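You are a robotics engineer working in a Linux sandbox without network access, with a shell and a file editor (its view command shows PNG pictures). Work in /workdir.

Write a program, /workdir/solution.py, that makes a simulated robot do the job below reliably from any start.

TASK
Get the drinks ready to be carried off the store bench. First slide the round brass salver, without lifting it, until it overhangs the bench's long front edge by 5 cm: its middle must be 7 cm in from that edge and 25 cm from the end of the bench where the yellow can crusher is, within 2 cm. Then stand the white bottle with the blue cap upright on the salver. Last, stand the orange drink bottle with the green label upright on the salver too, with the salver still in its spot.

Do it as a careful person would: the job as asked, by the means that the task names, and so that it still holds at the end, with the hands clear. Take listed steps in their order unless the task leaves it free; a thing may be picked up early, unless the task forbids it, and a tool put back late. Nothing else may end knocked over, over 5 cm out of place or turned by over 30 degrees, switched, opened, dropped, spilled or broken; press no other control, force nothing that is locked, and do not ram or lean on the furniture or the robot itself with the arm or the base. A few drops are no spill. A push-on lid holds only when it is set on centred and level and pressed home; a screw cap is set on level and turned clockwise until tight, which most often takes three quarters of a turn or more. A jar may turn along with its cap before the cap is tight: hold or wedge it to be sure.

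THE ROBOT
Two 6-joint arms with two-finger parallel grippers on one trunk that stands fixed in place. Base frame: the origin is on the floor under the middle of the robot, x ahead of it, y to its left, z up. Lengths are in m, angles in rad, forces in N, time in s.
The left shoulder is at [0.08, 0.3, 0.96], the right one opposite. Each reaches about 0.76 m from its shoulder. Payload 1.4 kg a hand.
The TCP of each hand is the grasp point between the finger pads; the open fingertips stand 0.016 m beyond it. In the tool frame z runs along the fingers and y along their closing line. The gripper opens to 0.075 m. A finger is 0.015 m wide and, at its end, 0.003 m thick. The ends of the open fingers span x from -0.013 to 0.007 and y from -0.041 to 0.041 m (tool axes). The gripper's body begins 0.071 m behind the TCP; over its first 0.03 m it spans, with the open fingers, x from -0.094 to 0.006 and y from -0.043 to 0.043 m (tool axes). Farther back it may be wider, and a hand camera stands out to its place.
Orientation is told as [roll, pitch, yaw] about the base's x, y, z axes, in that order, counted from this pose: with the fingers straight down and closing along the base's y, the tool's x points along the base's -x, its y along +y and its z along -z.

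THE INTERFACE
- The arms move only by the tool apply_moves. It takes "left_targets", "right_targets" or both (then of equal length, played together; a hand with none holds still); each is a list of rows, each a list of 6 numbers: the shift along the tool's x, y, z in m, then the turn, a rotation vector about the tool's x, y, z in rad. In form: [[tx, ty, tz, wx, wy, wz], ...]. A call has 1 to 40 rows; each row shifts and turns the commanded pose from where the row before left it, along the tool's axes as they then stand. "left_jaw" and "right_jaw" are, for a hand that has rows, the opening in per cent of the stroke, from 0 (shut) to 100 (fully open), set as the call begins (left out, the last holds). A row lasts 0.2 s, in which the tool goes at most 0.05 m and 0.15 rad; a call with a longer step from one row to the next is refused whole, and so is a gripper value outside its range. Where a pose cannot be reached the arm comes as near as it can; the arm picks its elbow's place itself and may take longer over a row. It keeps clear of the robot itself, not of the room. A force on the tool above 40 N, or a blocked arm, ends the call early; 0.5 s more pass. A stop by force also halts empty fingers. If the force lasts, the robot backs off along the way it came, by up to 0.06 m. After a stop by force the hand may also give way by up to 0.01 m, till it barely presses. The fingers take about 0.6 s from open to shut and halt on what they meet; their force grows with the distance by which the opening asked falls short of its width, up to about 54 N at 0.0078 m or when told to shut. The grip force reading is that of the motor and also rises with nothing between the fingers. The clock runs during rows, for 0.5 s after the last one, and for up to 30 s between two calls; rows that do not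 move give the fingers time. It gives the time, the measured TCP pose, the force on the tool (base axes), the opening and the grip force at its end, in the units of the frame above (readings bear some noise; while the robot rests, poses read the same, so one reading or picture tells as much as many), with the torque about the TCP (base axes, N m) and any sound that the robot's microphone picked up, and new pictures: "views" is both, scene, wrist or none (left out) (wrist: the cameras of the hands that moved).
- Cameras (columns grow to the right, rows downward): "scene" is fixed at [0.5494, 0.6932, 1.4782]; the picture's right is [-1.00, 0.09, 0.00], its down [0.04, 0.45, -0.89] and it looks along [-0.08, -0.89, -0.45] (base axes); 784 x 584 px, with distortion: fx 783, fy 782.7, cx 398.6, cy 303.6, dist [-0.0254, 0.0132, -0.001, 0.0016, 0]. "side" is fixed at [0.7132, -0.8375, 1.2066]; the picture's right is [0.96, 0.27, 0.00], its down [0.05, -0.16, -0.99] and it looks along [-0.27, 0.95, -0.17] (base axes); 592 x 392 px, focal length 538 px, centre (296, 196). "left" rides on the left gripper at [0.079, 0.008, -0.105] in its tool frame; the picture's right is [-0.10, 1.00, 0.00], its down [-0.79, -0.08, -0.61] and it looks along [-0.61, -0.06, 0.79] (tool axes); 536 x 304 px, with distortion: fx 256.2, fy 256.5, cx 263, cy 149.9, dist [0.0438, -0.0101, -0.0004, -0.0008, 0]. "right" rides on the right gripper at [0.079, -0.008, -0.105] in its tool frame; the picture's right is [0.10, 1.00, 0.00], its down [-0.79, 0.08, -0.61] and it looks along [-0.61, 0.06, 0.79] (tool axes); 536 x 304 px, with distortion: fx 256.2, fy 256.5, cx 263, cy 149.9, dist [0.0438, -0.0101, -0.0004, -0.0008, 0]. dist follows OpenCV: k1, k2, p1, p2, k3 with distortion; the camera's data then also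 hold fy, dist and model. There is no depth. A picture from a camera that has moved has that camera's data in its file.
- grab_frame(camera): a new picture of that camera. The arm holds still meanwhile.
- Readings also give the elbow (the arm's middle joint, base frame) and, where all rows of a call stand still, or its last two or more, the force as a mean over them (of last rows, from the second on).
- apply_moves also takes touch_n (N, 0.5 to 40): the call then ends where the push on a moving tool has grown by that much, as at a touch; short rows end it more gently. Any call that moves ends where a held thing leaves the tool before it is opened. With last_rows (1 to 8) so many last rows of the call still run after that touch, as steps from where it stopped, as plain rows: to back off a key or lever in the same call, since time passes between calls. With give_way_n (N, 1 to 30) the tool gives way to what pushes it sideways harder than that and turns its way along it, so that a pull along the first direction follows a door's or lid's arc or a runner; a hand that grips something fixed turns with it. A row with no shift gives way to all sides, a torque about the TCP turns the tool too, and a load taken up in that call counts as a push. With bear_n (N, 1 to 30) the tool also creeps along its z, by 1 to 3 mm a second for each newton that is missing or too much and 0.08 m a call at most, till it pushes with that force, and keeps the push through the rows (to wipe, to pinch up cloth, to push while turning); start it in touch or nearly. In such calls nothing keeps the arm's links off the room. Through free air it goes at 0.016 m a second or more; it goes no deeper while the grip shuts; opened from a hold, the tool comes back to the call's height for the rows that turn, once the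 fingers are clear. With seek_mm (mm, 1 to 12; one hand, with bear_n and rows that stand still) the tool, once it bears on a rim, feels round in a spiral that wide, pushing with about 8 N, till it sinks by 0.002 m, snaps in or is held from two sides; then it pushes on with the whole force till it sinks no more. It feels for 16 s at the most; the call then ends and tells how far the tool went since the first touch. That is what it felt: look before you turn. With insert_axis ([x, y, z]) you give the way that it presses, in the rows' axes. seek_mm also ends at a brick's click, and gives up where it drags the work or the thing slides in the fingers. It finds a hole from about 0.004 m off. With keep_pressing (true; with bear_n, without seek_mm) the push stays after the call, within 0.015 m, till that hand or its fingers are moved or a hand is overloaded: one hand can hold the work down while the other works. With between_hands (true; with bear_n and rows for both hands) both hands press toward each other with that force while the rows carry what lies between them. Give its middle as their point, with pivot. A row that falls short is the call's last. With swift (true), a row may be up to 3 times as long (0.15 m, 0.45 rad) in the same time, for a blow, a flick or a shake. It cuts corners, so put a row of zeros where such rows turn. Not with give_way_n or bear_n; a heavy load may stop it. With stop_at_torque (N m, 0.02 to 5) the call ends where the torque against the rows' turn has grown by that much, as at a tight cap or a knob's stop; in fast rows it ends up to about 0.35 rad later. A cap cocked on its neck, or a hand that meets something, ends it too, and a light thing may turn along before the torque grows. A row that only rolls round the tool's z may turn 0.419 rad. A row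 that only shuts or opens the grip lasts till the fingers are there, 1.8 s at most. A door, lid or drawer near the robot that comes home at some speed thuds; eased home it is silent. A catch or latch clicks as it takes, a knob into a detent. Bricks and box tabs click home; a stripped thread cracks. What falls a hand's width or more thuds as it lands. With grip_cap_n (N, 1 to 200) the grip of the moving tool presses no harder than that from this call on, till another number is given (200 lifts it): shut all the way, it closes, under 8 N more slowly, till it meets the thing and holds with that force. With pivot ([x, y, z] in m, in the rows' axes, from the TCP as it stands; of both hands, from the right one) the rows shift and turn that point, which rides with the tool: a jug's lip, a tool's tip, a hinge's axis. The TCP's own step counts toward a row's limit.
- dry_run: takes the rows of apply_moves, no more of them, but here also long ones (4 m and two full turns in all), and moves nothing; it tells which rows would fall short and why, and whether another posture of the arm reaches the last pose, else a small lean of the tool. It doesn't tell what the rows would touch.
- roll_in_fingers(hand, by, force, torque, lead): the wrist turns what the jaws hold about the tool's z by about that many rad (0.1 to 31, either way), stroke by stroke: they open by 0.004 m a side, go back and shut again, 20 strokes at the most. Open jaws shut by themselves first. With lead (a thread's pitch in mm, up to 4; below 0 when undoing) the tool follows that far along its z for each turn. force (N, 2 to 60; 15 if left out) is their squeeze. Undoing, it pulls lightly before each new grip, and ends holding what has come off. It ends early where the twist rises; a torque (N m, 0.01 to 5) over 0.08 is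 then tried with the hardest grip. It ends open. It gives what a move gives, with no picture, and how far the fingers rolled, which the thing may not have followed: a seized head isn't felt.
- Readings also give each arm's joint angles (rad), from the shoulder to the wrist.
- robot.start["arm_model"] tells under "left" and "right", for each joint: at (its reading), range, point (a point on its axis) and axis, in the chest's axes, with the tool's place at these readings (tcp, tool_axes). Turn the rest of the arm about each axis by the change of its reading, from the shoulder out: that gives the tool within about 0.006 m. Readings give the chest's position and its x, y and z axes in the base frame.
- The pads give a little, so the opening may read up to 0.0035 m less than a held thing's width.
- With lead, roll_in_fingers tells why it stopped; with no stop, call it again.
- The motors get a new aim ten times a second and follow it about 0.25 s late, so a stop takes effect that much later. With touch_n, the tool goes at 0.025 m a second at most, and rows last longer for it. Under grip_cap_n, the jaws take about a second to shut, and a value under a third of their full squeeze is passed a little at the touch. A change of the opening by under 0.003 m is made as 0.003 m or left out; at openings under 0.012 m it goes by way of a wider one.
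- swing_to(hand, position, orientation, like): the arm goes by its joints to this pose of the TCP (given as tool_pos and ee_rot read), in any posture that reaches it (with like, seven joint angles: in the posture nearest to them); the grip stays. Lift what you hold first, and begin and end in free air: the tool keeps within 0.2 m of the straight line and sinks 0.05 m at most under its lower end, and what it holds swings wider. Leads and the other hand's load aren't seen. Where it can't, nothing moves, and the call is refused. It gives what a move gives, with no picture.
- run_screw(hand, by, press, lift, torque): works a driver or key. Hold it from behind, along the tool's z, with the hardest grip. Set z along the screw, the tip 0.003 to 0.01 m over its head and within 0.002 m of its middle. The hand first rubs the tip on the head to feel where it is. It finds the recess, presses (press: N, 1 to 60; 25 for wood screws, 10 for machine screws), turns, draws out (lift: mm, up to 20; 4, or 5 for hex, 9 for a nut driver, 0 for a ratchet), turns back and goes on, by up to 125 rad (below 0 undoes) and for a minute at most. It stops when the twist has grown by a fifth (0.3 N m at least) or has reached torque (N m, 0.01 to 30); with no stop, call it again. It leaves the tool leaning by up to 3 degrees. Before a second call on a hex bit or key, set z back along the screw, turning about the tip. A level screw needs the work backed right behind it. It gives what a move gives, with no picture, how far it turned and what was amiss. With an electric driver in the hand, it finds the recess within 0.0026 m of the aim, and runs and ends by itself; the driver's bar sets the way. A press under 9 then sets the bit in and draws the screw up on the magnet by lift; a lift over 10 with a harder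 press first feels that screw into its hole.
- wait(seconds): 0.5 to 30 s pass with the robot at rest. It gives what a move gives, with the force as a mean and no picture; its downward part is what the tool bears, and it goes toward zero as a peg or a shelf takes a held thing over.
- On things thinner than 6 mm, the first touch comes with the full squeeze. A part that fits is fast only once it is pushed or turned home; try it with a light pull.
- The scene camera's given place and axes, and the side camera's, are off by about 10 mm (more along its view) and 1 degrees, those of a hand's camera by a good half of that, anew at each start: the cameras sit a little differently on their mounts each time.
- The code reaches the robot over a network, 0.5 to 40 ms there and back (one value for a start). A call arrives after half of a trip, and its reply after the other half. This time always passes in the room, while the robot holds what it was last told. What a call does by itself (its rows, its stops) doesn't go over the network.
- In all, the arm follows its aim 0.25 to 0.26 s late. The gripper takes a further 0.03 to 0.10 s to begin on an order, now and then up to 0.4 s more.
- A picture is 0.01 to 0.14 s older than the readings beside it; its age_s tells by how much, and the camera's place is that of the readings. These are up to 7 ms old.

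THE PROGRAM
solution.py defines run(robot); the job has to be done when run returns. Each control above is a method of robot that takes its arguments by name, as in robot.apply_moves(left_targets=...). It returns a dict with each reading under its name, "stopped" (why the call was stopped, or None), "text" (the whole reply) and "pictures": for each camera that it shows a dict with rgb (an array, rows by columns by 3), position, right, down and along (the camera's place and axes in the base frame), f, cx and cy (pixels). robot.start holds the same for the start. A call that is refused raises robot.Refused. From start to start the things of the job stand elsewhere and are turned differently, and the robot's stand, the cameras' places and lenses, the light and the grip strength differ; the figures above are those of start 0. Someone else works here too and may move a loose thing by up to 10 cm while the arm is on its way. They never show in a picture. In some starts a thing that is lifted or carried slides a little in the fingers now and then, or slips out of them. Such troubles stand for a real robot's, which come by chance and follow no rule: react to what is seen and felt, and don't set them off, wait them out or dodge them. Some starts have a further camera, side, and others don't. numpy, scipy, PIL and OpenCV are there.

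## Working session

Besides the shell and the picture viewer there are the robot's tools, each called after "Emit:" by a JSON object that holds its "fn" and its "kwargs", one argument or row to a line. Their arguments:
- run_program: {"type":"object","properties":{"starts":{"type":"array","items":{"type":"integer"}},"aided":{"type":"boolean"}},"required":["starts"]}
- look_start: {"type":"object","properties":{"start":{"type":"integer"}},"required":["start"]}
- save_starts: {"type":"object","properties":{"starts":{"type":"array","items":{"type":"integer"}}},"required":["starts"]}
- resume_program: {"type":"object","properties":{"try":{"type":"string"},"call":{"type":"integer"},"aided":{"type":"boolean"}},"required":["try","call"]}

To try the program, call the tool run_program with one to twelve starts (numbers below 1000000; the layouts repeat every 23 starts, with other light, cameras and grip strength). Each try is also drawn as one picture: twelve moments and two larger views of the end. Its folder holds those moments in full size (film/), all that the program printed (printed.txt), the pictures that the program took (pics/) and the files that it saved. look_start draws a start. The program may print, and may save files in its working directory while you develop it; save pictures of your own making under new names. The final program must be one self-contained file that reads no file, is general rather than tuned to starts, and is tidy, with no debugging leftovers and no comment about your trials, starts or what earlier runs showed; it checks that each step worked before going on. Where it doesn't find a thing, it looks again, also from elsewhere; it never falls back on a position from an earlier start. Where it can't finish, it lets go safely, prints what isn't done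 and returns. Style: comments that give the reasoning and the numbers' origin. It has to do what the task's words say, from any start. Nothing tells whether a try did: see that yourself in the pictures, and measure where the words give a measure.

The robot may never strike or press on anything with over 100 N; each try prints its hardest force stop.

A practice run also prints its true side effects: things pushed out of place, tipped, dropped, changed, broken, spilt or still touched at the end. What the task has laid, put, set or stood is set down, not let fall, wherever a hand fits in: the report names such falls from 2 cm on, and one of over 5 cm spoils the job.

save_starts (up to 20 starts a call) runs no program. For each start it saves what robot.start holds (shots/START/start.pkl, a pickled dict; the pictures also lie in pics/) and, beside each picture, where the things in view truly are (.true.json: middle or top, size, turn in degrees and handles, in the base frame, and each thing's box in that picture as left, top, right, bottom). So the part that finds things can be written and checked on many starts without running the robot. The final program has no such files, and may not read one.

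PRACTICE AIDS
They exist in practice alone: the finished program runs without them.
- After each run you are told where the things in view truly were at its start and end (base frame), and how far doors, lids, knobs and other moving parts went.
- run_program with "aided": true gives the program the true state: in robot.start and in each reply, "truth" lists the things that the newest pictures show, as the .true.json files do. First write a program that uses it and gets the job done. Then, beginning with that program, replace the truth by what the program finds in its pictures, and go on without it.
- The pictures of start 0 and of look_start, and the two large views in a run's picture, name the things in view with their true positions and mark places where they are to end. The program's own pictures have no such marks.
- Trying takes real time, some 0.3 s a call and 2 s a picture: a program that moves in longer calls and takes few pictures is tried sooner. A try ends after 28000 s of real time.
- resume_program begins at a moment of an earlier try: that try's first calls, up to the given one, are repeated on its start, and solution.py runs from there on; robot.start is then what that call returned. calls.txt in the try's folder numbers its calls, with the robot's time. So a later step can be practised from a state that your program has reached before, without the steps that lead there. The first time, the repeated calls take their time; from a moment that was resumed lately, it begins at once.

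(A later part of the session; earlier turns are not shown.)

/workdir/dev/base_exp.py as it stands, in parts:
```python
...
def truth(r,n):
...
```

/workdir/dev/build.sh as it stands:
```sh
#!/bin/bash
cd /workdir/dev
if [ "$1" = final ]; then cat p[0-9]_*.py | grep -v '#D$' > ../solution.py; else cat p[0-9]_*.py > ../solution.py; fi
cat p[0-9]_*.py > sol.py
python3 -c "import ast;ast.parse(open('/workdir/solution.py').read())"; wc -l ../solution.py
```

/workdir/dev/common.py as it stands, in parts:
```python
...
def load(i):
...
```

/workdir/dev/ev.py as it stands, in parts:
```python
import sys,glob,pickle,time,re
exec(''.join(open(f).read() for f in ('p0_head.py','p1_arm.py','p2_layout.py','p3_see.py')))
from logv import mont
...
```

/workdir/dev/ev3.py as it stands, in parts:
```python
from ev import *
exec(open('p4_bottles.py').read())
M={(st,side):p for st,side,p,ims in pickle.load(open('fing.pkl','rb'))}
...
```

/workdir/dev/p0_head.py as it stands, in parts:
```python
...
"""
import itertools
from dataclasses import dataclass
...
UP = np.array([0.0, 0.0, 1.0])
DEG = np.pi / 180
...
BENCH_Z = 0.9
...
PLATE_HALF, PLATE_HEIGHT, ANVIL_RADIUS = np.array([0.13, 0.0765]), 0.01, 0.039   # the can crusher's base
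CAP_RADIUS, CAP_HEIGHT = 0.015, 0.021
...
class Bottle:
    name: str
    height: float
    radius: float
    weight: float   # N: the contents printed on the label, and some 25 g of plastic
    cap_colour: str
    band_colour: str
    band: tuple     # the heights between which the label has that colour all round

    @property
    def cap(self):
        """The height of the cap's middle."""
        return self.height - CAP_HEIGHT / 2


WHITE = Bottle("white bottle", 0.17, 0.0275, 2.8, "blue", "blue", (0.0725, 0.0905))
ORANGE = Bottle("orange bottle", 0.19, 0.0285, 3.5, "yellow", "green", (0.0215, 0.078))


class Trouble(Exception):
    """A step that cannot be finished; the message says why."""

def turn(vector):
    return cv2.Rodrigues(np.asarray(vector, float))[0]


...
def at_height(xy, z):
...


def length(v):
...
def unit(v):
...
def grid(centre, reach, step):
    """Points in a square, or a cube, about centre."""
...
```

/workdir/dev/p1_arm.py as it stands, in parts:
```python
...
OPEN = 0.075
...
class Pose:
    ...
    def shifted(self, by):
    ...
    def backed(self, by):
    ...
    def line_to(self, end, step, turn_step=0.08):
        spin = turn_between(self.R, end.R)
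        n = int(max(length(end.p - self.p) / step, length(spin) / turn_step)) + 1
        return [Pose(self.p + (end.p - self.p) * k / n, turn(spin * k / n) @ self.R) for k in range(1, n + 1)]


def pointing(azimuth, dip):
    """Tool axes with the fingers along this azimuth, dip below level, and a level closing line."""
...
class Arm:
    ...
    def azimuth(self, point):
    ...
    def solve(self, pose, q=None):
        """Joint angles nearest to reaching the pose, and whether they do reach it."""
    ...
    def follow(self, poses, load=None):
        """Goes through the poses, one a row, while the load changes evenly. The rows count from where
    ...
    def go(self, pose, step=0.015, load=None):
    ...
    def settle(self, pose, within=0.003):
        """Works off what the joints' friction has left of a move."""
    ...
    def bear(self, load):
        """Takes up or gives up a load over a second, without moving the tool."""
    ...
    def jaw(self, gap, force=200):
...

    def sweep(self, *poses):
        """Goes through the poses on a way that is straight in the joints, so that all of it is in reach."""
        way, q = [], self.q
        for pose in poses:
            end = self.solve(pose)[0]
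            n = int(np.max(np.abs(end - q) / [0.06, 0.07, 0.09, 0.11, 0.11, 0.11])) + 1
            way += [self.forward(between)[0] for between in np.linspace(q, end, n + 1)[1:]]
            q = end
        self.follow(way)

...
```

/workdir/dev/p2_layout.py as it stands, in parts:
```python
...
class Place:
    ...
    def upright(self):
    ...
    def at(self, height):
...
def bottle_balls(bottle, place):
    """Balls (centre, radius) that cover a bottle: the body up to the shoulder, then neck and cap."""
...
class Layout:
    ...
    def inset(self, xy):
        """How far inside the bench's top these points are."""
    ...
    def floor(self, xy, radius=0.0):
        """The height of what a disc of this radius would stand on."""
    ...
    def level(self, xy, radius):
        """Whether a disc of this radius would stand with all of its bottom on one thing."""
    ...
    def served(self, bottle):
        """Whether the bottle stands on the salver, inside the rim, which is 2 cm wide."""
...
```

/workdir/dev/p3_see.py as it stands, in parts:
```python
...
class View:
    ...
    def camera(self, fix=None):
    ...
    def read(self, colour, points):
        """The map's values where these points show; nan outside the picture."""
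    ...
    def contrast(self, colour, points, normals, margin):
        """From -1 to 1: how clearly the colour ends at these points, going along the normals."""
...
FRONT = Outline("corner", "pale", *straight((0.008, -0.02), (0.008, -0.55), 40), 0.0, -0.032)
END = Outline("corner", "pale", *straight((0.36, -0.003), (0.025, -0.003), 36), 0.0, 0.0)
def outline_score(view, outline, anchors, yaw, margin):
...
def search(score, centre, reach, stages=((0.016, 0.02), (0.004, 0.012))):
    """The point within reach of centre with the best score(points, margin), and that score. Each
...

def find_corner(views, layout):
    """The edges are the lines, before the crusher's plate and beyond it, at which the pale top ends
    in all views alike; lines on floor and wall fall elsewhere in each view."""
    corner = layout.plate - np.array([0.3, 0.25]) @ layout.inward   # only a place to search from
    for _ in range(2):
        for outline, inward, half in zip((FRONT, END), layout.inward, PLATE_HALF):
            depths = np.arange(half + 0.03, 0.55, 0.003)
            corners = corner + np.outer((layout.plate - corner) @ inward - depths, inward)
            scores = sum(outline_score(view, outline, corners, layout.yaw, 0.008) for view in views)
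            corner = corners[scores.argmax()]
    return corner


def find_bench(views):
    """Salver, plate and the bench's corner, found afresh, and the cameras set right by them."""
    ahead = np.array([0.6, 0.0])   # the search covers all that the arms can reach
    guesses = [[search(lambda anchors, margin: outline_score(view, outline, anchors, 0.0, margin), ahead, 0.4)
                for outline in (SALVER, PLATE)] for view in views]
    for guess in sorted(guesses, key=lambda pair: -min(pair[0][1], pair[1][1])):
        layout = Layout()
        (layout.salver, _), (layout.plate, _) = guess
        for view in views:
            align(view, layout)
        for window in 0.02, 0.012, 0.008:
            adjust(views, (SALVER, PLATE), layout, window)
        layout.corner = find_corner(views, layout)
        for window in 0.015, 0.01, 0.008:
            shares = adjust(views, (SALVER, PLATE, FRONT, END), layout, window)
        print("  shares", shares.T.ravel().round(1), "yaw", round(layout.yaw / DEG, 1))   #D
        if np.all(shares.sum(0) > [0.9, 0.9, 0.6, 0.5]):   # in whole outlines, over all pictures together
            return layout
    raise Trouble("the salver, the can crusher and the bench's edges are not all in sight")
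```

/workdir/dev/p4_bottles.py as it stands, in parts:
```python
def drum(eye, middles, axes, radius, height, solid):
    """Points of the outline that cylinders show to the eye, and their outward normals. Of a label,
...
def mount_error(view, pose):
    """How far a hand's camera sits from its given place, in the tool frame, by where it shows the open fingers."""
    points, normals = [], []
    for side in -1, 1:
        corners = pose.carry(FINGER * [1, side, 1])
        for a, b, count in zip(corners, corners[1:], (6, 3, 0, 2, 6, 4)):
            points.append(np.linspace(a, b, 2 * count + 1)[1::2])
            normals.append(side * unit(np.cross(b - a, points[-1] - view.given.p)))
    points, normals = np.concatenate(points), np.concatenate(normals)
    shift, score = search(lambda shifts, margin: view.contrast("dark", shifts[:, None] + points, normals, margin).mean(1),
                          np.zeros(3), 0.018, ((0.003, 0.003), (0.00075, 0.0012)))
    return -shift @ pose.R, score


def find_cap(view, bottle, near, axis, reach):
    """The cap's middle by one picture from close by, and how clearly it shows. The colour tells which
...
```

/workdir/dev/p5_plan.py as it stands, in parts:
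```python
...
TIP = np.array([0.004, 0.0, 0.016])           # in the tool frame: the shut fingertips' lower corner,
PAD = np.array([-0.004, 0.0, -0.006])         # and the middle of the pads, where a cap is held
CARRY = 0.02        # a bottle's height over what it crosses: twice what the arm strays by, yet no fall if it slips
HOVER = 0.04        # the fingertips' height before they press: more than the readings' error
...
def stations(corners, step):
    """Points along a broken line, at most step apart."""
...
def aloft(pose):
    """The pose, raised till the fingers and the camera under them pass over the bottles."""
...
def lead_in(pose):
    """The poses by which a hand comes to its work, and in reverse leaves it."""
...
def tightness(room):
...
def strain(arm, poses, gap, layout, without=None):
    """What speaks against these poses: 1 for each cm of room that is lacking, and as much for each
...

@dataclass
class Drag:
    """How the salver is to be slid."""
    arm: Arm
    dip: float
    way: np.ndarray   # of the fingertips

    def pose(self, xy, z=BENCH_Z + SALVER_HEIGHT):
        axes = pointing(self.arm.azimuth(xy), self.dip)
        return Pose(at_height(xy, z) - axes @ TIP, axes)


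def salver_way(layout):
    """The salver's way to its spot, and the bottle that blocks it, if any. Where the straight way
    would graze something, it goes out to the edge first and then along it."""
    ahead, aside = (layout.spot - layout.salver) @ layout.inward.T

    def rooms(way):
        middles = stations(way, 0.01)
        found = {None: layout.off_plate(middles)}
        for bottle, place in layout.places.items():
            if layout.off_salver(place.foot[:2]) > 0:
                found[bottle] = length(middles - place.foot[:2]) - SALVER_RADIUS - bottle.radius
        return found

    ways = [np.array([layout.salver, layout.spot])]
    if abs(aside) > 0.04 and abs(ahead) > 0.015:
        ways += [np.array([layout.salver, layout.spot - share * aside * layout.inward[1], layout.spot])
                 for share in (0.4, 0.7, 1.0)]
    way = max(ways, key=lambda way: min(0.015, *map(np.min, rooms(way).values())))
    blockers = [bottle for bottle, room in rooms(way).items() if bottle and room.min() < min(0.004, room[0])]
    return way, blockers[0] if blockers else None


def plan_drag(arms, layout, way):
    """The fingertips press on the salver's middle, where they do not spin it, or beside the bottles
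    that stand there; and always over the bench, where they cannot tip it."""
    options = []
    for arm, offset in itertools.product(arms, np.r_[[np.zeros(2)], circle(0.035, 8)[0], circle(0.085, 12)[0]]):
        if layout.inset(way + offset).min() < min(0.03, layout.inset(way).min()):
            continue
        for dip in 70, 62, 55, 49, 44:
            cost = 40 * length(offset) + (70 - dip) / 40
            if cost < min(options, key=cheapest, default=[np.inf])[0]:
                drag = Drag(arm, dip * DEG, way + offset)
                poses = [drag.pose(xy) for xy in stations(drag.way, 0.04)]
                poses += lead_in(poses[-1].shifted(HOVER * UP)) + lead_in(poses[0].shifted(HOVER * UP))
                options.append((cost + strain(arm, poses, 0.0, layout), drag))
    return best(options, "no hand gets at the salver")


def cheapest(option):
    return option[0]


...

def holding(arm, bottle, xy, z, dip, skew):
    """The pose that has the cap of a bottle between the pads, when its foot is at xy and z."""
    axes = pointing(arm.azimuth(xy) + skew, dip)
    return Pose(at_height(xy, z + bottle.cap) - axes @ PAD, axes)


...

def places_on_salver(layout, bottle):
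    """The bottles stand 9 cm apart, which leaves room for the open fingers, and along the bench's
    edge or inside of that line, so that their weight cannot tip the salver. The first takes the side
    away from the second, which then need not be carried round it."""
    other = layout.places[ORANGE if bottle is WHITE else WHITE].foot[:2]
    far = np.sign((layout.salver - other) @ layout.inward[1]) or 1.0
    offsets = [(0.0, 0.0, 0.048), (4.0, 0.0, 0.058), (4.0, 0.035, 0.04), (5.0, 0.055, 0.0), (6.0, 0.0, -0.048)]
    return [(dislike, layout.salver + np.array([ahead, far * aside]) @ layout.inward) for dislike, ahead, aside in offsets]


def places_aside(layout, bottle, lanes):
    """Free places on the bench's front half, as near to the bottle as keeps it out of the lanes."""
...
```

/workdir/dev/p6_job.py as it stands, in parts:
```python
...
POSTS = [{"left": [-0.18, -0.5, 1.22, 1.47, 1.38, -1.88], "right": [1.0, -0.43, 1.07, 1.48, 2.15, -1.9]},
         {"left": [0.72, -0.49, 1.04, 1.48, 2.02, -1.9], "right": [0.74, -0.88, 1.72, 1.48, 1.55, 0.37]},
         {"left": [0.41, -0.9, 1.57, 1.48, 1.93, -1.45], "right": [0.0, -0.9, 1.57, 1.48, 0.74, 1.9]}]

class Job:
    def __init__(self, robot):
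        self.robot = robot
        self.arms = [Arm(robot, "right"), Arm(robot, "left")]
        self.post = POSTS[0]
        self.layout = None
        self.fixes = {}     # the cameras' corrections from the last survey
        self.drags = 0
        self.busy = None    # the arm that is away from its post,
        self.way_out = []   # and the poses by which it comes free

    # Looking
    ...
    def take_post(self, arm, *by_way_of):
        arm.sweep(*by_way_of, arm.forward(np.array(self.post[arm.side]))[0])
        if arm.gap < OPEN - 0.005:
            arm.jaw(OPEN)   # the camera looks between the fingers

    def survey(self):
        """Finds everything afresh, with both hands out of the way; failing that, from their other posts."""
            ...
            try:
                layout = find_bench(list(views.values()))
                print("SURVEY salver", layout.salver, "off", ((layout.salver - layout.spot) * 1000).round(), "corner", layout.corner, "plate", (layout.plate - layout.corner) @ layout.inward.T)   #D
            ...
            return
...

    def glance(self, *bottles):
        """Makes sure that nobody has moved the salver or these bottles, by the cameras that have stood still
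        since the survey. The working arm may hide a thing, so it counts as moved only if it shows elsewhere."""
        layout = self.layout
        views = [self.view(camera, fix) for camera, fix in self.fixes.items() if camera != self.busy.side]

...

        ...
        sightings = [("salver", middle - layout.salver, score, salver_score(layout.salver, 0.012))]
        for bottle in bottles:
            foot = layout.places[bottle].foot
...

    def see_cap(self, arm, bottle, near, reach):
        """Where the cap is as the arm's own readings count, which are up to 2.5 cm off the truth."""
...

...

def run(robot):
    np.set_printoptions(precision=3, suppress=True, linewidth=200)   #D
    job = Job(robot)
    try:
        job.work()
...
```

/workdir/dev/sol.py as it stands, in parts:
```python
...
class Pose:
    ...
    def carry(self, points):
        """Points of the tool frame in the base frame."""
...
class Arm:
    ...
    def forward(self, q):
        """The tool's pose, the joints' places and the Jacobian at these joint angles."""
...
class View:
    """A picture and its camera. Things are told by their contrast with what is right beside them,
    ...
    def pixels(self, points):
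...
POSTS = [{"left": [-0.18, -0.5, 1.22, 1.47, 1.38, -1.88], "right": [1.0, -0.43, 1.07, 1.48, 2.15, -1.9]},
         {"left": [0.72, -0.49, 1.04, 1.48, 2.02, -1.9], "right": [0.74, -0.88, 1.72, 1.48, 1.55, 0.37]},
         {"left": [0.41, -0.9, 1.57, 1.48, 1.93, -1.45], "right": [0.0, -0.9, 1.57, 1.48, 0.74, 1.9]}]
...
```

Emit:
{"fn": "run_program", "kwargs": {
  "starts": [4,11,16,21],
  "aided": true
}}

```text
start 4: the program ran to its end; ended at 160 s after 105 calls; force stops 0; side effects: none; picture: runs/010_start4/film.png
truly, at the start (base frame, m): brass salver middle [0.558, -0.136, 0.909], turned 11.0 degrees; ayran bottle middle [0.53, 0.216, 0.985], turned 6.0 degrees; guava drink bottle middle [0.736, 0.077, 0.995], turned -9.0 degrees
truly, at the end (base frame, m): brass salver middle [0.558, -0.136, 0.909], turned 11.0 degrees; ayran bottle middle [0.515, 0.16, 0.985], turned 16.0 degrees; guava drink bottle middle [0.736, 0.077, 0.995], turned -9.0 degrees
truly, parts that move: can crusher lever turns from 0 (shut) to 88 (open) degrees: -0 at the start, -0 to -0 on the way, -0 at the end
GRIP 0.085 0.054 [0.53, 0.216, 0.985] 0 29.8
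  33.0 [-1.  1. -2.] 3 0.054;
 the left arm was stopped: stopped in row 8 (left hand): the held thing left the tool; the commanded pose is now the measured one 35.6 0.0262 58.0 [ 0.003 -0.062  0.059] [0.526, 0.158, 0.985] 1

 after [0.527, 0.159, 0.985] 0
GRIP 0.085 0.0536 [0.526, 0.16, 0.985] 0 58.1
  61.5 [ 0.  0. -2.] 2 0.0536;  62.4 [ 0. -0. -2.] 1 0.0536;  64.8 [ 1.  1. -1.] 1 0.0536;  67.0 [-0. -1. -1.] 1 0.0536;  69.2 [-1.  3. -2.] 1 0.0528;  71.3 [-2.  1. -1.] 1 0.0528;  73.4 [-1.  3. -2.] 1 0.0528;
 after [0.519, 0.161, 0.985] 0
GRIP 0.146 0.0277 [0.519, 0.161, 0.985] 0 102.1

 the left arm was stopped: stopped in row 6 (left hand): the held thing left the tool; the commanded pose is now the measured one 105.1 0.0 43.5 [ 0.008 -0.003  0.049] [0.515, 0.16, 0.985] 0

 after [0.515, 0.16, 0.985] 0
GRIP 0.146 0.0274 [0.515, 0.161, 0.985] 0 128.3
  131.6 [-1.  0. -1.] 1 0.0274;  133.9 [ 1.  2. -2.] 0 0.0274;  136.0 [-1. -0. -1.] 1 0.0274;  138.2 [ 1.  1. -2.] 0 0.0274;  140.3 [-1. -1. -1.] 1 0.0274;  142.4 [ 2.  2. -2.] 0 0.0274;  144.5 [-2. -2. -1.] 1 0.0274;  146.7 [ 2.  2. -2.] 1 0.0274;
 after [0.515, 0.16, 0.985] 0

start 11: the program ran to its end; ended at 130 s after 89 calls; force stops 0; side effects: none; picture: runs/010_start11/film.png
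truly, at the start (base frame, m): brass salver middle [0.506, -0.162, 0.909], turned -180.0 degrees; ayran bottle middle [0.644, 0.277, 0.985], turned 89.0 degrees; guava drink bottle middle [0.63, 0.135, 0.995], turned -24.0 degrees
truly, at the end (base frame, m): brass salver middle [0.506, -0.162, 0.909], turned -180.0 degrees; ayran bottle middle [0.639, 0.235, 0.985], turned 78.0 degrees; guava drink bottle middle [0.632, 0.127, 0.995], turned -30.0 degrees
truly, parts that move: can crusher lever turns from 0 (shut) to 88 (open) degrees: -0 at the start, -0 to -0 on the way, -0 at the end
GRIP 0.085 0.0535 [0.644, 0.277, 0.985] 0 28.2
  31.5 [ 0.  0. -1.] 2 0.0535;
 the left arm was stopped: stopped in row 7 (left hand): the held thing left the tool; the commanded pose is now the measured one 33.8 0.0275 53.4 [ 0.01  -0.05   0.055] [0.638, 0.232, 0.987] 5

 after [0.641, 0.239, 0.985] 0
GRIP 0.085 0.0542 [0.641, 0.24, 0.985] 0 55.3
  58.5 [-0. -0. -1.] 2 0.0542;  59.5 [-0.  0. -2.] 1 0.0542;  61.6 [ 0.  2. -2.] 3 0.0542;  63.6 [-1. -1. -1.] 2 0.0542;  65.5 [-0.  2. -1.] 2 0.0541;  67.5 [-1. -1. -2.] 2 0.0541;  69.4 [ 1.  2. -1.] 2 0.0541;
 after [0.642, 0.235, 0.985] 0
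GRIP 0.146 0.0306 [0.641, 0.235, 0.985] 0 98.9
  102.2 [-5. -0. -2.] 3 0.028;  104.5 [-1.  7. -4.] 4 0.0279;  106.5 [-6.  1. -5.] 1 0.0271;  108.4 [-2.  6. -5.] 4 0.0271;  110.3 [-5. -0. -4.] 1 0.0271;  112.3 [-2.  6. -4.] 4 0.0271;  114.3 [-5. -1. -5.] 1 0.0271;  116.3 [-1.  7. -4.] 4 0.0271;
 after [0.639, 0.235, 0.985] 0

start 16: the program ran to its end; ended at 136 s after 90 calls; force stops 0; side effects: none; picture: runs/010_start16/film.png
truly, at the start (base frame, m): brass salver middle [0.5, -0.083, 0.909], turned 90.0 degrees; ayran bottle middle [0.493, 0.25, 0.985], turned 152.0 degrees; guava drink bottle middle [0.61, 0.231, 0.995], turned -133.0 degrees
truly, at the end (base frame, m): brass salver middle [0.5, -0.083, 0.909], turned 90.0 degrees; ayran bottle middle [0.482, 0.249, 0.985], turned 155.0 degrees; guava drink bottle middle [0.61, 0.231, 0.995], turned -133.0 degrees
truly, parts that move: can crusher lever turns from 0 (shut) to 88 (open) degrees: -0 at the start, -0 to -0 on the way, -0 at the end
GRIP 0.085 0.054 [0.493, 0.249, 0.985] 0 27.8
  31.1 [-1. -0. -1.] 2 0.054;  33.5 [-1.  2. -2.] 1 0.054;  35.7 [-1. -1. -2.] 1 0.054;  37.9 [-0.  2. -2.] 1 0.054;  40.0 [-1.  0. -2.] 1 0.054;  42.2 [-0.  3. -2.] 1 0.054;  44.4 [-1. -1. -1.] 1 0.054;  46.5 [-0.  2. -1.] 1 0.054;
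 after [0.49, 0.249, 0.985] 0
GRIP 0.146 0.031 [0.49, 0.249, 0.985] 0 76.8

 the left arm was stopped: stopped in row 6 (left hand): the held thing left the tool; the commanded pose is now the measured one 80.4 0.0 38.8 [ 0.007 -0.001  0.046] [0.483, 0.25, 0.985] 0

 after [0.483, 0.25, 0.985] 0
GRIP 0.146 0.0281 [0.483, 0.249, 0.985] 0 103.9
  107.3 [-2.  0. -1.] 1 0.0281;  109.6 [ 1.  2. -1.] 1 0.0281;  111.8 [-2. -1. -1.] 1 0.0277;  113.9 [ 0.  2. -1.] 2 0.0277;  116.1 [-1. -1. -1.] 1 0.0277;  118.2 [ 1.  2. -1.] 1 0.0277;  120.4 [-2. -1. -1.] 1 0.0277;  122.6 [ 0.  2. -1.] 2 0.0277;
 after [0.482, 0.249, 0.985] 0

start 21: the program ran to its end; ended at 137 s after 88 calls; force stops 0; side effects: none; picture: runs/010_start21/film.png
truly, at the start (base frame, m): brass salver middle [0.499, -0.067, 0.909], turned 86.0 degrees; store bench top [0.67, -0.8, 0.9], turned 90.0 degrees; ayran bottle middle [0.441, 0.189, 0.985], turned 158.0 degrees; guava drink bottle middle [0.741, 0.162, 0.995], turned -180.0 degrees
truly, at the end (base frame, m): brass salver middle [0.499, -0.067, 0.909], turned 86.0 degrees; store bench top [0.67, -0.8, 0.9], turned 90.0 degrees; ayran bottle middle [0.434, 0.178, 0.985], turned 160.0 degrees; guava drink bottle middle [0.741, 0.162, 0.995], turned -180.0 degrees
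truly, parts that move: can crusher lever turns from 0 (shut) to 88 (open) degrees: -0 at the start, -0 to -0 on the way, -0 at the end
GRIP 0.085 0.0526 [0.441, 0.189, 0.985] 0 28.6
  32.0 [-0. -0. -2.] 2 0.0526;  34.3 [ 1.  2. -2.] 1 0.0526;  36.8 [-1. -1. -2.] 1 0.0526;  39.0 [ 0.  2. -1.] 2 0.0526;  41.1 [-0. -2. -2.] 1 0.0526;  43.3 [ 1.  2. -2.] 0 0.0522;  45.5 [-2. -1. -3.] 2 0.0522;  47.7 [ 0.  2. -1.] 1 0.0522;
 after [0.436, 0.186, 0.985] 0
GRIP 0.146 0.0251 [0.435, 0.185, 0.985] 0 77.1

 the left arm was stopped: stopped in row 6 (left hand): the held thing left the tool; the commanded pose is now the measured one 80.3 0.0 39.8 [ 0.007 -0.003  0.052] [0.435, 0.181, 0.985] 0

 after [0.435, 0.181, 0.985] 0
GRIP 0.146 0.0253 [0.435, 0.181, 0.985] 0 103.9
  107.2 [-1. -1. -2.] 1 0.0251;  109.5 [-0.  3. -2.] 0 0.0251;  111.7 [-2. -3. -2.] 1 0.0251;  113.8 [ 0.  4. -1.] 1 0.0251;  116.1 [-1. -3. -2.] 1 0.025;  118.3 [ 1.  3. -2.] 1 0.025;  120.5 [-0. -3. -2.] 1 0.025;  122.6 [ 0.  3. -2.] 1 0.025;
 after [0.434, 0.178, 0.985] 0
```

```bash
cd /workdir/dev && cat > t2.py <<'E'
from sol import *
import pickle
np.set_printoptions(precision=2,suppress=True,linewidth=200)
class F: start=pickle.load(open('../shots/0/start.pkl','rb'))
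for side,qs in (('left',[p['left'] for p in POSTS]+[[-0.6,-0.6,1.35,1.48,0.95,-1.9],[-0.5,-0.88,1.72,1.48,1.55,-0.37]]),('right',[p['right'] for p in POSTS]+[[0.6,-0.5,1.2,1.48,1.65,-1.9],[1.1,-0.3,0.95,1.48,2.2,-1.2],[0.2,-0.6,1.3,1.48,1.0,1.9],[0.75,-0.3,1.15,1.48,1.55,0.8],[0.75,-0.5,1.3,1.48,1.55,-0.6]])):
    a=Arm(F,side); v=View(F.start['pictures'][side],False); P=a.pose; m=Pose((v.given.p-P.p)@P.R,P.R.T@v.given.R)
    for q in qs:
        T=a.forward(np.array(q))[0]; v.given=Pose(T.carry(m.p),T.R@m.R); d=v.given.R[:,2]
        print(side,q,'tcp',T.p,'cam',v.given.p,'hit',(v.given.p+d*(0.9-v.given.p[2])/d[2])[:2],v.pixels(np.array([[.5,-.15,.9],[.46,.05,.9],[.39,.3,.9],[.7,0,.9],[.5,.25,1.07],[.75,.25,1.07]])).round().astype(int).tolist())
E
python3 t2.py
```

```text
left [-0.18, -0.5, 1.22, 1.47, 1.38, -1.88] tcp [0.27 0.35 1.28] cam [0.2  0.43 1.36] hit [ 0.62 -0.06] [[252, 197], [217, 160], [132, 86], [272, 118], [252, 81], [315, 20]]
left [0.72, -0.49, 1.04, 1.48, 2.02, -1.9] tcp [0.26 0.27 1.35] cam [0.19 0.35 1.44] hit [ 0.57 -0.15] [[259, 170], [204, 153], [82, 125], [238, 92], [175, 62], [213, -23]]
left [0.41, -0.9, 1.57, 1.48, 1.93, -1.45] tcp [0.19 0.35 1.23] cam [0.1  0.43 1.3 ] hit [ 0.59 -0.03] [[256, 197], [231, 155], [169, 71], [278, 122], [286, 75], [332, 31]]
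left [-0.6, -0.6, 1.35, 1.48, 0.95, -1.9] tcp [0.25 0.35 1.27] cam [0.17 0.45 1.32] hit [ 0.8  -0.29] [[211, 179], [182, 138], [102, 43], [240, 103], [239, 63], [300, 14]]
left [-0.5, -0.88, 1.72, 1.48, 1.55, -0.37] tcp [0.15 0.36 1.14] cam [0.02 0.34 1.16] hit [1.9  0.72] [[-141, 141], [-9, 98], [148, 39], [55, 142], [162, 167], [184, 178]]
right [1.0, -0.43, 1.07, 1.48, 2.15, -1.9] tcp [ 0.26 -0.22  1.34] cam [ 0.22 -0.3   1.44] hit [0.48 0.15] [[364, 102], [293, 145], [230, 189], [298, 62], [194, 138], [196, 62]]
right [0.74, -0.88, 1.72, 1.48, 1.55, 0.37] tcp [ 0.13 -0.21  1.14] cam [ 0.02 -0.29  1.16] hit [1.92 0.99] [[163, 64], [259, 62], [355, 55], [203, 101], [326, 133], [275, 151]]
right [0.0, -0.9, 1.57, 1.48, 0.74, 1.9] tcp [ 0.12 -0.15  1.28] cam [ 0.02 -0.17  1.37] hit [ 0.55 -0.04] [[257, 190], [235, 115], [201, 18], [293, 139], [282, 15], [332, 48]]
right [0.6, -0.5, 1.2, 1.48, 1.65, -1.9] tcp [ 0.26 -0.23  1.29] cam [ 0.24 -0.32  1.38] hit [0.36 0.18] [[360, 31], [289, 96], [236, 151], [281, -5], [186, 107], [169, 21]]
right [1.1, -0.3, 0.95, 1.48, 2.2, -1.2] tcp [ 0.26 -0.19  1.33] cam [ 0.21 -0.3   1.38] hit [0.73 0.75] [[444, -15], [380, 91], [341, 169], [339, 3], [280, 140], [249, 73]]
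right [0.2, -0.6, 1.3, 1.48, 1.0, 1.9] tcp [ 0.18 -0.15  1.31] cam [ 0.08 -0.16  1.4 ] hit [ 0.61 -0.1 ] [[233, 167], [216, 86], [185, -29], [280, 117], [274, -24], [332, 21]]
right [0.75, -0.3, 1.15, 1.48, 1.55, 0.8] tcp [ 0.21 -0.11  1.23] cam [ 0.09 -0.16  1.26] hit [1.64 0.41] [[119, 53], [225, 10], [344, -51], [202, 90], [344, 64], [303, 118]]
right [0.75, -0.5, 1.3, 1.48, 1.55, -0.6] tcp [ 0.21 -0.19  1.22] cam [ 0.16 -0.31  1.24] hit [1.  1.7] [[199, -161], [268, -9], [313, 77], [163, -51], [243, 108], [174, 80]]
```

```bash
cd /workdir/dev && python3 - <<'E'
def sub(s,a,b,new): i=s.index(a); j=s.index(b,i); return s[:i]+new+s[j:]
def rep(s,a,b): assert a in s,a; return s.replace(a,b)
s=open('p0_head.py').read()
s=rep(s,'''    cap_colour: str''','''    waist: float    # where it is held: just under the shoulder, and so above its centre of mass
    cap_colour: str''')
s=rep(s,'2.8, "blue"','2.8, 0.095, "blue"'); s=rep(s,'3.5, "yellow"','3.5, 0.11, "yellow"')
s=rep(s,'''        return self.height - CAP_HEIGHT / 2
''','''        return self.height - CAP_HEIGHT / 2

    @property
    def neck(self):
        """Where it is held if the waist is out of reach."""
        return self.height - 0.018
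''')
open('p0_head.py','w').write(s)

s=open('p1_arm.py').read()
s=sub(s,'    def sweep','            n = int(','''    def sweep(self, poses, last=None):
        """Goes through the poses, and on to the joint angles last, on a way that is straight in the
        joints, so that all of it is in reach."""
        way, q = [], self.q
        for end in [self.solve(pose)[0] for pose in poses] + ([] if last is None else [np.array(last)]):
''')
open('p1_arm.py','w').write(s)

s=open('p3_see.py').read()
s=sub(s,'def find_corner','def find_bench','''def find_corner(views, layout):
    """The edges are the lines, before the crusher's plate and beyond it, at which the pale top ends
    in all views alike. A line on floor or wall falls elsewhere in each view, so the view that agrees
    best does not count."""
    corner = layout.plate - np.array([0.3, 0.25]) @ layout.inward   # only a place to search from
    for _ in range(2):
        for outline, inward, half in zip((FRONT, END), layout.inward, PLATE_HALF):
            least = max(half, (layout.plate - layout.salver) @ inward) + 0.01   # both are on the bench
            depths = least + np.arange(0.0, 0.4, 0.003)
            corners = corner + np.outer((layout.plate - corner) @ inward - depths, inward)
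            scores = np.sort([outline_score(view, outline, corners, layout.yaw, 0.012) for view in views], 0)
            corner = corners[np.maximum(scores[:-1], 0).sum(0).argmax()]
    return corner


''')
s=rep(s,'''def find_bench(views):
    """Salver, plate and the bench's corner, found afresh, and the cameras set right by them."""''','''def find_bench(views, before):
    """Salver, plate and the bench's corner, and the cameras set right by them. The plate is bolted
    down, so a layout from before tells where to look for the edges once the salver hides part of them."""''')
s=rep(s,'''        layout.corner = find_corner(views, layout)
''','''        if before:
            layout.corner = layout.plate + (before.corner - before.plate) @ before.inward.T @ layout.inward
        else:
            layout.corner = find_corner(views, layout)
''')
s=sub(s,'        if np.all(shares.sum(0)','            return layout','''        if np.all(np.sum(shares > 0.3, 0) >= 2):   # each outline has to be borne out by two cameras
''')
open('p3_see.py','w').write(s)

s=open('p4_bottles.py').read()
s=s.rstrip('\n')+'''


def find_axis(view, bottle, cap):
    """The way from the label's top up to the cap. As read, it leans by the wrist's error, and sideways
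    that matters: the open fingers pass the bottle's waist with less than 1 cm to spare."""
    side = unit(np.cross(cap - view.camera().p, UP))
    middles = cap - (bottle.cap - bottle.band[1] + 0.009) * UP + np.outer(np.arange(-0.016, 0.0161, 0.0005), side)
    points, normals = drum(view.camera().p, middles, UP, bottle.radius, 0.018, False)
    scores = sum(view.contrast(bottle.band_colour, points[:, :6], normals[:, :6], margin).mean(-1)
                 for margin in (0.002, 0.004, 0.006)) / 3
    return unit(cap - middles[scores.argmax()]) if scores.max() > 0.3 else UP


'''
open('p4_bottles.py','w').write(s)

s=open('p5_plan.py').read()
s=sub(s,'def holding','def places_on_salver','''@dataclass
class Hold:
    """How a hand has a bottle. The dip stays while it is carried, so that the bottle stays upright."""
    arm: Arm
    bottle: Bottle
    height: float
    dip: float

    @property
    def width(self):
        return 2 * (self.bottle.radius if self.height == self.bottle.waist else CAP_RADIUS)

    def pose(self, xy, z, skew):
        """For the bottle's foot at xy and z. The fingers point by skew past the line from the arm's foot."""
        axes = pointing(self.arm.azimuth(xy) + skew, self.dip)
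        return Pose(at_height(xy, z + self.height) - axes @ PAD, axes)


@dataclass
class Carry:
    hold: Hold
    way: np.ndarray
    skews: np.ndarray

    def pose(self, k, z):
        return self.hold.pose(self.way[k], z, self.skews[k])


def holds(arms, bottle):
    """Holds and their costs. The waist is better, since a bottle that slips then stays between the fingers
    and cannot topple. But the hand's camera hangs under the fingers and the gripper's body stands over
    them, so level and steep hands fit only at the neck."""
    for arm in arms:
        for dip in 24, 30, 18, 13:
            yield abs(dip - 24) / 30, Hold(arm, bottle, bottle.waist, dip * DEG)
        for dip in 20, 10, 30, 0, 42, -8, 55, -15:
            yield 5 + abs(dip - 20) / 30, Hold(arm, bottle, bottle.neck, dip * DEG)


def plan_carry(arms, layout, bottle, goals):
    """The best hold, goal and way for a bottle. Goals are pairs of a cost and a place."""
    start = layout.places[bottle].foot[:2]

    def skew_at(hold, xy):
        options = []
        for skew in np.array([0, -15, 15, -30, 30, -50, 50, -70, 70]) * DEG:
            if 2 * abs(skew) < least(options):
                grip = hold.pose(xy, layout.floor(xy), skew)
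                poses = [grip.shifted(1.5 * CARRY * UP), *reversed(lead_in(grip))]
                options.append((2 * abs(skew) + strain(hold.arm, poses, OPEN, layout, bottle), skew))
        return min(options)

    ends = []
    for cost, hold in holds(arms, bottle):
        if cost < least(ends) + 5:
            more, first = skew_at(hold, start)
            cost += more + length(start - hold.arm.foot)
            for dislike, goal in goals:
                if cost + dislike < least(ends) + 5:
                    more, last = skew_at(hold, goal)
                    ends.append((cost + dislike + more, hold, first, last, goal))

    options = []
    for cost, hold, first, last, goal in sorted(ends, key=lambda end: end[0])[:12]:
        vias = grid((start + goal) / 2, 0.2, 0.04)
        detours = 5 * (length(vias - start) + length(vias - goal) - length(goal - start))
        for k in np.argsort(detours):
            way = stations([start, vias[k], goal], 0.015)
            feet = at_height(way, BENCH_Z + CARRY)
            room = min(layout.room(bottle_balls(bottle, Place(foot, UP)), bottle) for foot in feet[1:])
            total = cost + detours[k] + tightness(room)
            if total < least(options) and layout.inset(way).min() >= min(0.05, *layout.inset(way[[0, -1]])):
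                carry = Carry(hold, way, np.linspace(first, last, len(way)))
                poses = [carry.pose(k, layout.floor(way[k]) + CARRY) for k in range(0, len(way), 2)]
                options.append((total + strain(hold.arm, poses, hold.width, layout, bottle), carry))
    return best(options, f"no hand can move the {bottle.name} without touching something else")


''')
s=sub(s,'def cheapest','@dataclass\nclass Hold','')
s=rep(s,'@dataclass\nclass Drag','''def least(options):
    return min((option[0] for option in options), default=np.inf)


def best(options, complaint):
    """The cheapest of pairs of a cost and a plan."""
    if least(options) == np.inf:
        raise NoWay(complaint)
    c = min(options, key=lambda option: option[0])[1]; h = getattr(c, "hold", c)   #D
    print("  plan cost %.1f" % least(options), h.arm.side, "dip", round(h.dip / DEG), "h", round(getattr(h, "height", 0), 3), getattr(c, "skews", np.zeros(1))[[0, -1]] / DEG, c.way[[0, len(c.way) // 2, -1]].ravel())   #D
    return min(options, key=lambda option: option[0])[1]


@dataclass
class Drag''')
s=rep(s,"min(options, key=cheapest, default=[np.inf])[0]","least(options)")
open('p5_plan.py','w').write(s)
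s=open('p0_head.py').read()
s=rep(s,'def turn(vector)','''class NoWay(Trouble):
    """No move was found that is in reach and keeps clear of the other things."""


def turn(vector)''')
open('p0_head.py','w').write(s)

s=open('p6_job.py').read()
s=sub(s,'         {"left": [0.72','class Job','''         {"left": [0.41, -0.9, 1.57, 1.48, 1.93, -1.45], "right": [0.0, -0.9, 1.57, 1.48, 0.74, 1.9]},
         {"left": [0.72, -0.49, 1.04, 1.48, 2.02, -1.9], "right": [0.74, -0.88, 1.72, 1.48, 1.55, 0.37]}]
PRESS = 10.0   # N on the salver. The pads grip brass better than brass grips the bench, so it follows them.


''')
s=rep(s,'''        self.busy = None    # the arm that is away from its post,
        self.way_out = []   # and the poses by which it comes free
''','''        self.slipped = set()   # bottles that left the hand before they were set down
''')
s=rep(s,"arm.sweep(*by_way_of, arm.forward(np.array(self.post[arm.side]))[0])","arm.sweep(by_way_of, self.post[arm.side])")
s=rep(s,"find_bench(list(views.values()))","find_bench(list(views.values()), self.layout)")
s=rep(s,"def glance(self, *bottles):","def glance(self, busy):"); s=rep(s,"or these bottles,","or a bottle,"); s=rep(s,"self.busy.side","busy.side"); s=rep(s,"for bottle in bottles:","for bottle in layout.places:")
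s=sub(s,'    def see_cap','def run(robot)','''    def look_close(self, arm, bottle, near, reach):
        """Where the bottle is as the arm's own readings count, which are up to 3 cm off the truth."""
        view = self.view(arm.side)
        view.fix[:3] = mount_error(view, arm.pose)
        cap, score = find_cap(view, bottle, near.at(bottle.cap), UP, reach)
        axis = find_axis(view, bottle, cap)
        print("  cap", ((cap - near.at(bottle.cap)) * 1000).round(), "lean %.1f" % (axis @ arm.pose.R[:, 1] / DEG) if axis is not UP else "noband", "%.2f" % score)   #D
        if score < 0.6 or length(cap - near.at(bottle.cap)) > 1.3 * reach:
            raise Trouble(f"the {bottle.name}'s cap is not where it was seen")
        return Place(cap - bottle.cap * axis, axis)

    # Acting

    def withdraw(self, arm):
        arm.go(arm.pose.backed(0.08), 0.012)
        self.take_post(arm, aloft(arm.pose.backed(0.03)))

    def slide_salver(self):
        way, blocker = salver_way(self.layout)
        if blocker:
            return self.move(blocker, places_aside(self.layout, blocker, [way]))
        drag = plan_drag(self.arms, self.layout, way)
        arm, touch = drag.arm, drag.pose(drag.way[0])
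        arm.jaw(0.0)
        try:
            arm.sweep(lead_in(touch.shifted(HOVER * UP)))
            self.glance(arm)
            arm.go(touch.shifted(-0.008 * UP), 0.006)
            arm.bear(PRESS * UP)
            self.drags += 1
            tip = arm.pose.carry(TIP)
            print("  touch", ((tip - touch.carry(TIP)) * 1000).round())   #D
            for a, b in zip(way, way[1:]):
                along = unit(b - a)
                arm.bear(PRESS * np.r_[-0.45 * along, 1])   # about the friction that is to be overcome
                end = drag.pose(tip[:2] + b - way[0] + 0.003 * along, tip[2])   # the pads creep by some 3 mm
                arm.go(end, 0.008)
            arm.settle(end)
            print("  drag end", ((arm.pose.p - end.p) * 1000).round(), arm.reading[arm.side + "_force"])   #D
            arm.bear(np.zeros(3))
        finally:
            arm.go(arm.pose.shifted(HOVER * UP))
            self.withdraw(arm)

    def grip(self, carry):
        """Brings the open fingers round the bottle, guided by the hand's own camera, and shuts them."""
        hold = carry.hold
        arm, bottle = hold.arm, hold.bottle
        place = self.layout.places[bottle]
        axes = carry.pose(0, place.foot[2]).R
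        # The first look is from the cap's height, where the readings' error cannot bring the camera onto the bench.
        high, far = lead_in(Pose(place.at(bottle.neck) - axes @ PAD, axes))[:2]
        arm.sweep([high])
        self.glance(arm)
        arm.go(far, 0.02)
        self.glance(arm)
        place = self.look_close(arm, bottle, place, 0.048)
        # It lines up just short of the bottle, then goes in. Each pose is checked, as friction leaves some error.
        for short, allowed in (0.055, [0.01, 0.004, 0.015]), (0.0, [0.006, 0.004, 0.007]):
            for _ in range(3):
                goal = Pose(place.at(hold.height) - axes @ PAD, axes).backed(short)
                arm.go(goal, 0.01)
                arm.settle(goal)
                place = self.look_close(arm, bottle, place, 0.024)
                miss = (place.at(hold.height) - arm.pose.backed(-short).carry(PAD)) @ axes
                print("    miss", (miss * 1000).round())   #D
                if np.all(np.abs(miss) < allowed):
                    break
        arm.jaw(0.0, force=10)   # slowly at first, so that the finger that touches first does not topple it
        arm.jaw(0.0)
        print("  gap", arm.gap)   #D
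        if abs(arm.gap - hold.width) > 0.009:
            raise Trouble(f"the fingers have not got hold of the {bottle.name}")

    def set_down(self, arm):
        """Lets the bottle's weight go and lowers the hand till it sinks no more."""
        for _ in range(4):
            before = arm.pose
            arm.follow(before.line_to(before.shifted(-0.003 * UP), 0.0007), 0.5 * UP)
            print("  sank", round(1000 * (before.p[2] - arm.pose.p[2])), arm.gap)   #D
            if before.p[2] - arm.pose.p[2] < 0.008:
                return

    def transport(self, carry):
        """Lifts the gripped bottle, takes it along the way and sets it down."""
        layout, arm, bottle = self.layout, carry.hold.arm, carry.hold.bottle
        # The bottle still stands, so the grip tells how the arm's readings differ from the layout.
        planned, taken = carry.pose(0, layout.places[bottle].foot[2]), arm.pose

        def held(k, z):
            pose = carry.pose(k, z)
            return Pose(pose.p + taken.p - planned.p, pose.R @ planned.R.T @ taken.R)

        # It rises only where it has to, 3 cm before a rim.
        heights = np.maximum.accumulate(layout.floor(carry.way, bottle.radius + 0.03)) + CARRY
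        self.slipped.add(bottle)
        try:
            arm.bear(-bottle.weight * UP)
            for height, leg in itertools.groupby(range(1, len(heights)), key=heights.__getitem__):
                leg = list(leg)
                start = held(leg[0] - 1, height)
                arm.go(start, 0.007)
                arm.settle(start, 0.007)
                print("  leg %.3f" % height, ((arm.pose.p - start.p) * 1000).round(), arm.gap)   #D
                arm.follow([held(k, height) for k in leg])
                print("   end", ((arm.pose.p - held(leg[-1], height).p) * 1000).round(), arm.gap)   #D
            arm.go(held(-1, layout.floor(carry.way[-1]) - 0.006), 0.005)
            self.set_down(arm)
            print("  down", ((arm.pose.p - held(-1, layout.floor(carry.way[-1])).p) * 1000).round())   #D
            self.slipped.remove(bottle)
        except Trouble:
            arm.jaw(0.0)
            here = np.argmin([length((held(k, BENCH_Z).p - arm.pose.p)[:2]) for k in range(len(heights))])
            safe = min([0, *np.flatnonzero(layout.level(carry.way, bottle.radius + 0.01))], key=lambda k: abs(k - here))
            print("  slip: gap", arm.gap, "here", here, "safe", safe, "of", len(heights))   #D
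            if arm.gap > CAP_RADIUS and safe != here:
                # The fingers still have it, but it is half on a rim and would topple if they opened.
                arm.go(arm.pose.shifted(CARRY * UP), 0.005, -bottle.weight * UP)
                arm.go(arm.pose.shifted(held(safe, BENCH_Z).p - held(here, BENCH_Z).p))
                arm.go(arm.pose.shifted(-CARRY * UP), 0.005)
                self.set_down(arm)
            raise

    def move(self, bottle, goals):
        carry = plan_carry(self.arms, self.layout, bottle, goals)
        arm = carry.hold.arm
        try:
            self.grip(carry)
            self.transport(carry)
        finally:
            arm.load = np.zeros(3)
            arm.jaw(OPEN)
            self.withdraw(arm)

    def serve(self, bottle):
        layout = self.layout
        try:
            self.move(bottle, places_on_salver(layout, bottle))
        except NoWay:
            # The other bottle may be in the way: between the arms and this one, or between this one and the salver.
            other, xy = bottle.other, layout.places[bottle].foot[:2]
            nearest = min((arm.foot for arm in self.arms), key=lambda foot: length(foot - xy))
            lanes = [(nearest, xy), (xy, layout.salver), (nearest, layout.salver)]
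            self.move(other, places_on_salver(layout, other) if layout.served(other) else places_aside(layout, other, lanes))

    def open_steps(self):
        """What the last survey shows to be left to do, in the task's order."""
        layout, steps = self.layout, {}
        # The task allows 2 cm, of which the survey's own error takes up to 8 mm. While the salver is
        # bare, another drag costs little.
        bare = not any(map(layout.served, layout.places))
        if length(layout.salver - layout.spot) > (0.007 if bare and self.drags < 4 else 0.012):
            steps["sliding the salver to its spot"] = self.slide_salver
        for bottle in WHITE, ORANGE:
            if bottle in self.slipped or not layout.served(bottle):
                steps[f"standing the {bottle.name} on the salver"] = functools.partial(self.serve, bottle)
        return steps

    def work(self):
        for arm in self.arms:
            # The hands begin below the bench's top and close to it: back first, then up.
            back = Pose(np.r_[0.27, arm.pose.p[1], BENCH_Z], arm.pose.R)
            arm.follow(arm.pose.line_to(back, 0.03) + back.line_to(back.shifted([-0.02, 0, 0.1]), 0.03))
            self.take_post(arm)
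        for _ in range(20):
            self.survey()
            steps = self.open_steps()
            if not steps:
                return
            name, step = next(iter(steps.items()))
            print("STEP", name, round(max(arm.reading["time"] for arm in self.arms)))   #D
            try:
                step()
            except Trouble as trouble:
                print(f"While {name}, {trouble}.")
        raise Trouble("too many attempts")


''')
s=rep(s,"other, xy = bottle.other,","other, xy = ORANGE if bottle is WHITE else WHITE,")
s=rep(s,'''    job = Job(robot)
    try:''','''    import sys, builtins; LOG = open("log.txt", "w", 1)   #D
    globals()["print"] = lambda *a: (builtins.print(*a, file=LOG), str(a[0])[:4] in ("Whil", "Not ") and builtins.print(" ".join(map(str, a))[:150]))   #D
    job = Job(robot)
    try:''')
open('p6_job.py','w').write(s)
s=open('p0_head.py').read(); s=rep(s,"import itertools","import functools\nimport itertools"); open('p0_head.py','w').write(s)
s=open('p4_bottles.py').read(); s=rep(s,"    return -shift @ pose.R, score","    return -shift"); s=rep(s,'    shift, score = search(lambda shifts, margin: view.contrast("dark"','    shift, _ = search(lambda shifts, margin: view.contrast("dark"'); s=rep(s,"its given place, in the tool frame, by","its given place, by"); s=rep(s,"                          np.zeros(3), 0.018","                      np.zeros(3), 0.018"); open('p4_bottles.py','w').write(s)
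E
cat > ed.py <<'E'
class Ed:
    def __init__(s,f): s.f='/workdir/dev/'+f; s.s=open(s.f).read()
    def __enter__(s): return s
    def __exit__(s,t,*a):
        if t is None: open(s.f,'w').write(s.s)
    def rep(s,a,b): assert a in s.s,a; s.s=s.s.replace(a,b)
    def sub(s,a,b,new): i=s.s.index(a); j=s.s.index(b,i) if b else len(s.s); s.s=s.s[:i]+new+s.s[j:]
E
./build.sh; time python3 tplan.py | awk '/^[0-9]/{printf "\n%s %s:",$1,$2} /plan/{printf " %s %s %s %s %s %s %s|",$3,$4,$6,$8,$9,$10,$11} /!!/{printf $0}'
```

```text
1136 ../solution.py

0 2: 1.0 right 55 0 [0. 0.] [| 0.5 left 24 0.095 [0. 0.] [| 6.8 left -8 0.172 [0. 0.] [|
1 2: 1.9 right 49 0 [0. 0.] [| 0.4 left 24 0.095 [0. 0.] [0.441| 2.0 left 24 0.11 [ 0. -30.]|
2 2: 1.3 left 49 0 [0. 0.] [0.503| 0.4 left 24 0.095 [0. 0.] [0.471| 6.9 left 0 0.172 [0. 0.] [0.775|
4 2: 1.9 right 49 0 [0. 0.] [| 0.5 left 24 0.095 [0. 0.] [| 5.9 left 13 0.11 [ 0. -30.]|
6 2: 1.5 right 49 0 [0. 0.] [| 0.5 left 24 0.095 [0. 0.] [| 1.7 left 24 0.11 [ 0. -30.]|
8 2: 1.4 right 49 0 [0. 0.] [| 7.5 right 0 0.152 [0. 0.] [0.593| 1.7 left 24 0.11 [ 0. -30.]|
9 2: 1.3 right 49 0 [0. 0.] [| 0.6 left 24 0.095 [0. 0.] [| 1.7 left 24 0.11 [ 0. -30.]|
11 2: 1.9 right 49 0 [0. 0.] [| 0.7 left 24 0.095 [0. 0.] [0.644| 2.1 left 30 0.11 [ 0. -30.]|
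12 2: 1.3 right 49 0 [0. 0.] [| 0.5 left 24 0.095 [0. 0.] [| 3.1 left 13 0.11 [ 0. -30.]|
14 2: 1.5 right 49 0 [0. 0.] [| 0.4 left 24 0.095 [0. 0.] [0.394| 1.7 left 24 0.11 [ 0. -30.]|
15 2: 1.9 left 49 0 [0. 0.] [0.48| 0.6 left 24 0.095 [0. 0.] [0.601| 6.9 left 0 0.172 [0. 0.] [0.775|
16 2: 1.9 right 49 0 [0. 0.] [| 0.5 left 24 0.095 [0. 0.] [0.493| 1.9 left 24 0.11 [ 0. -30.]|
17 2: 1.6 right 49 0 [0. 0.] [| 0.5 left 24 0.095 [0. 0.] [| 6.9 left -8 0.172 [0. 0.] [|
18 2: 1.5 right 49 0 [0. 0.] [| 0.4 left 24 0.095 [0. 0.] [0.428| 1.7 left 24 0.11 [ 0. -30.]|
21 2: 1.3 right 49 0 [0. 0.] [| 0.4 left 24 0.095 [0. 0.] [| 3.2 left 13 0.11 [ 0. -30.]|
real	2m13.972s
user	2m13.935s
sys	0m0.112s
```

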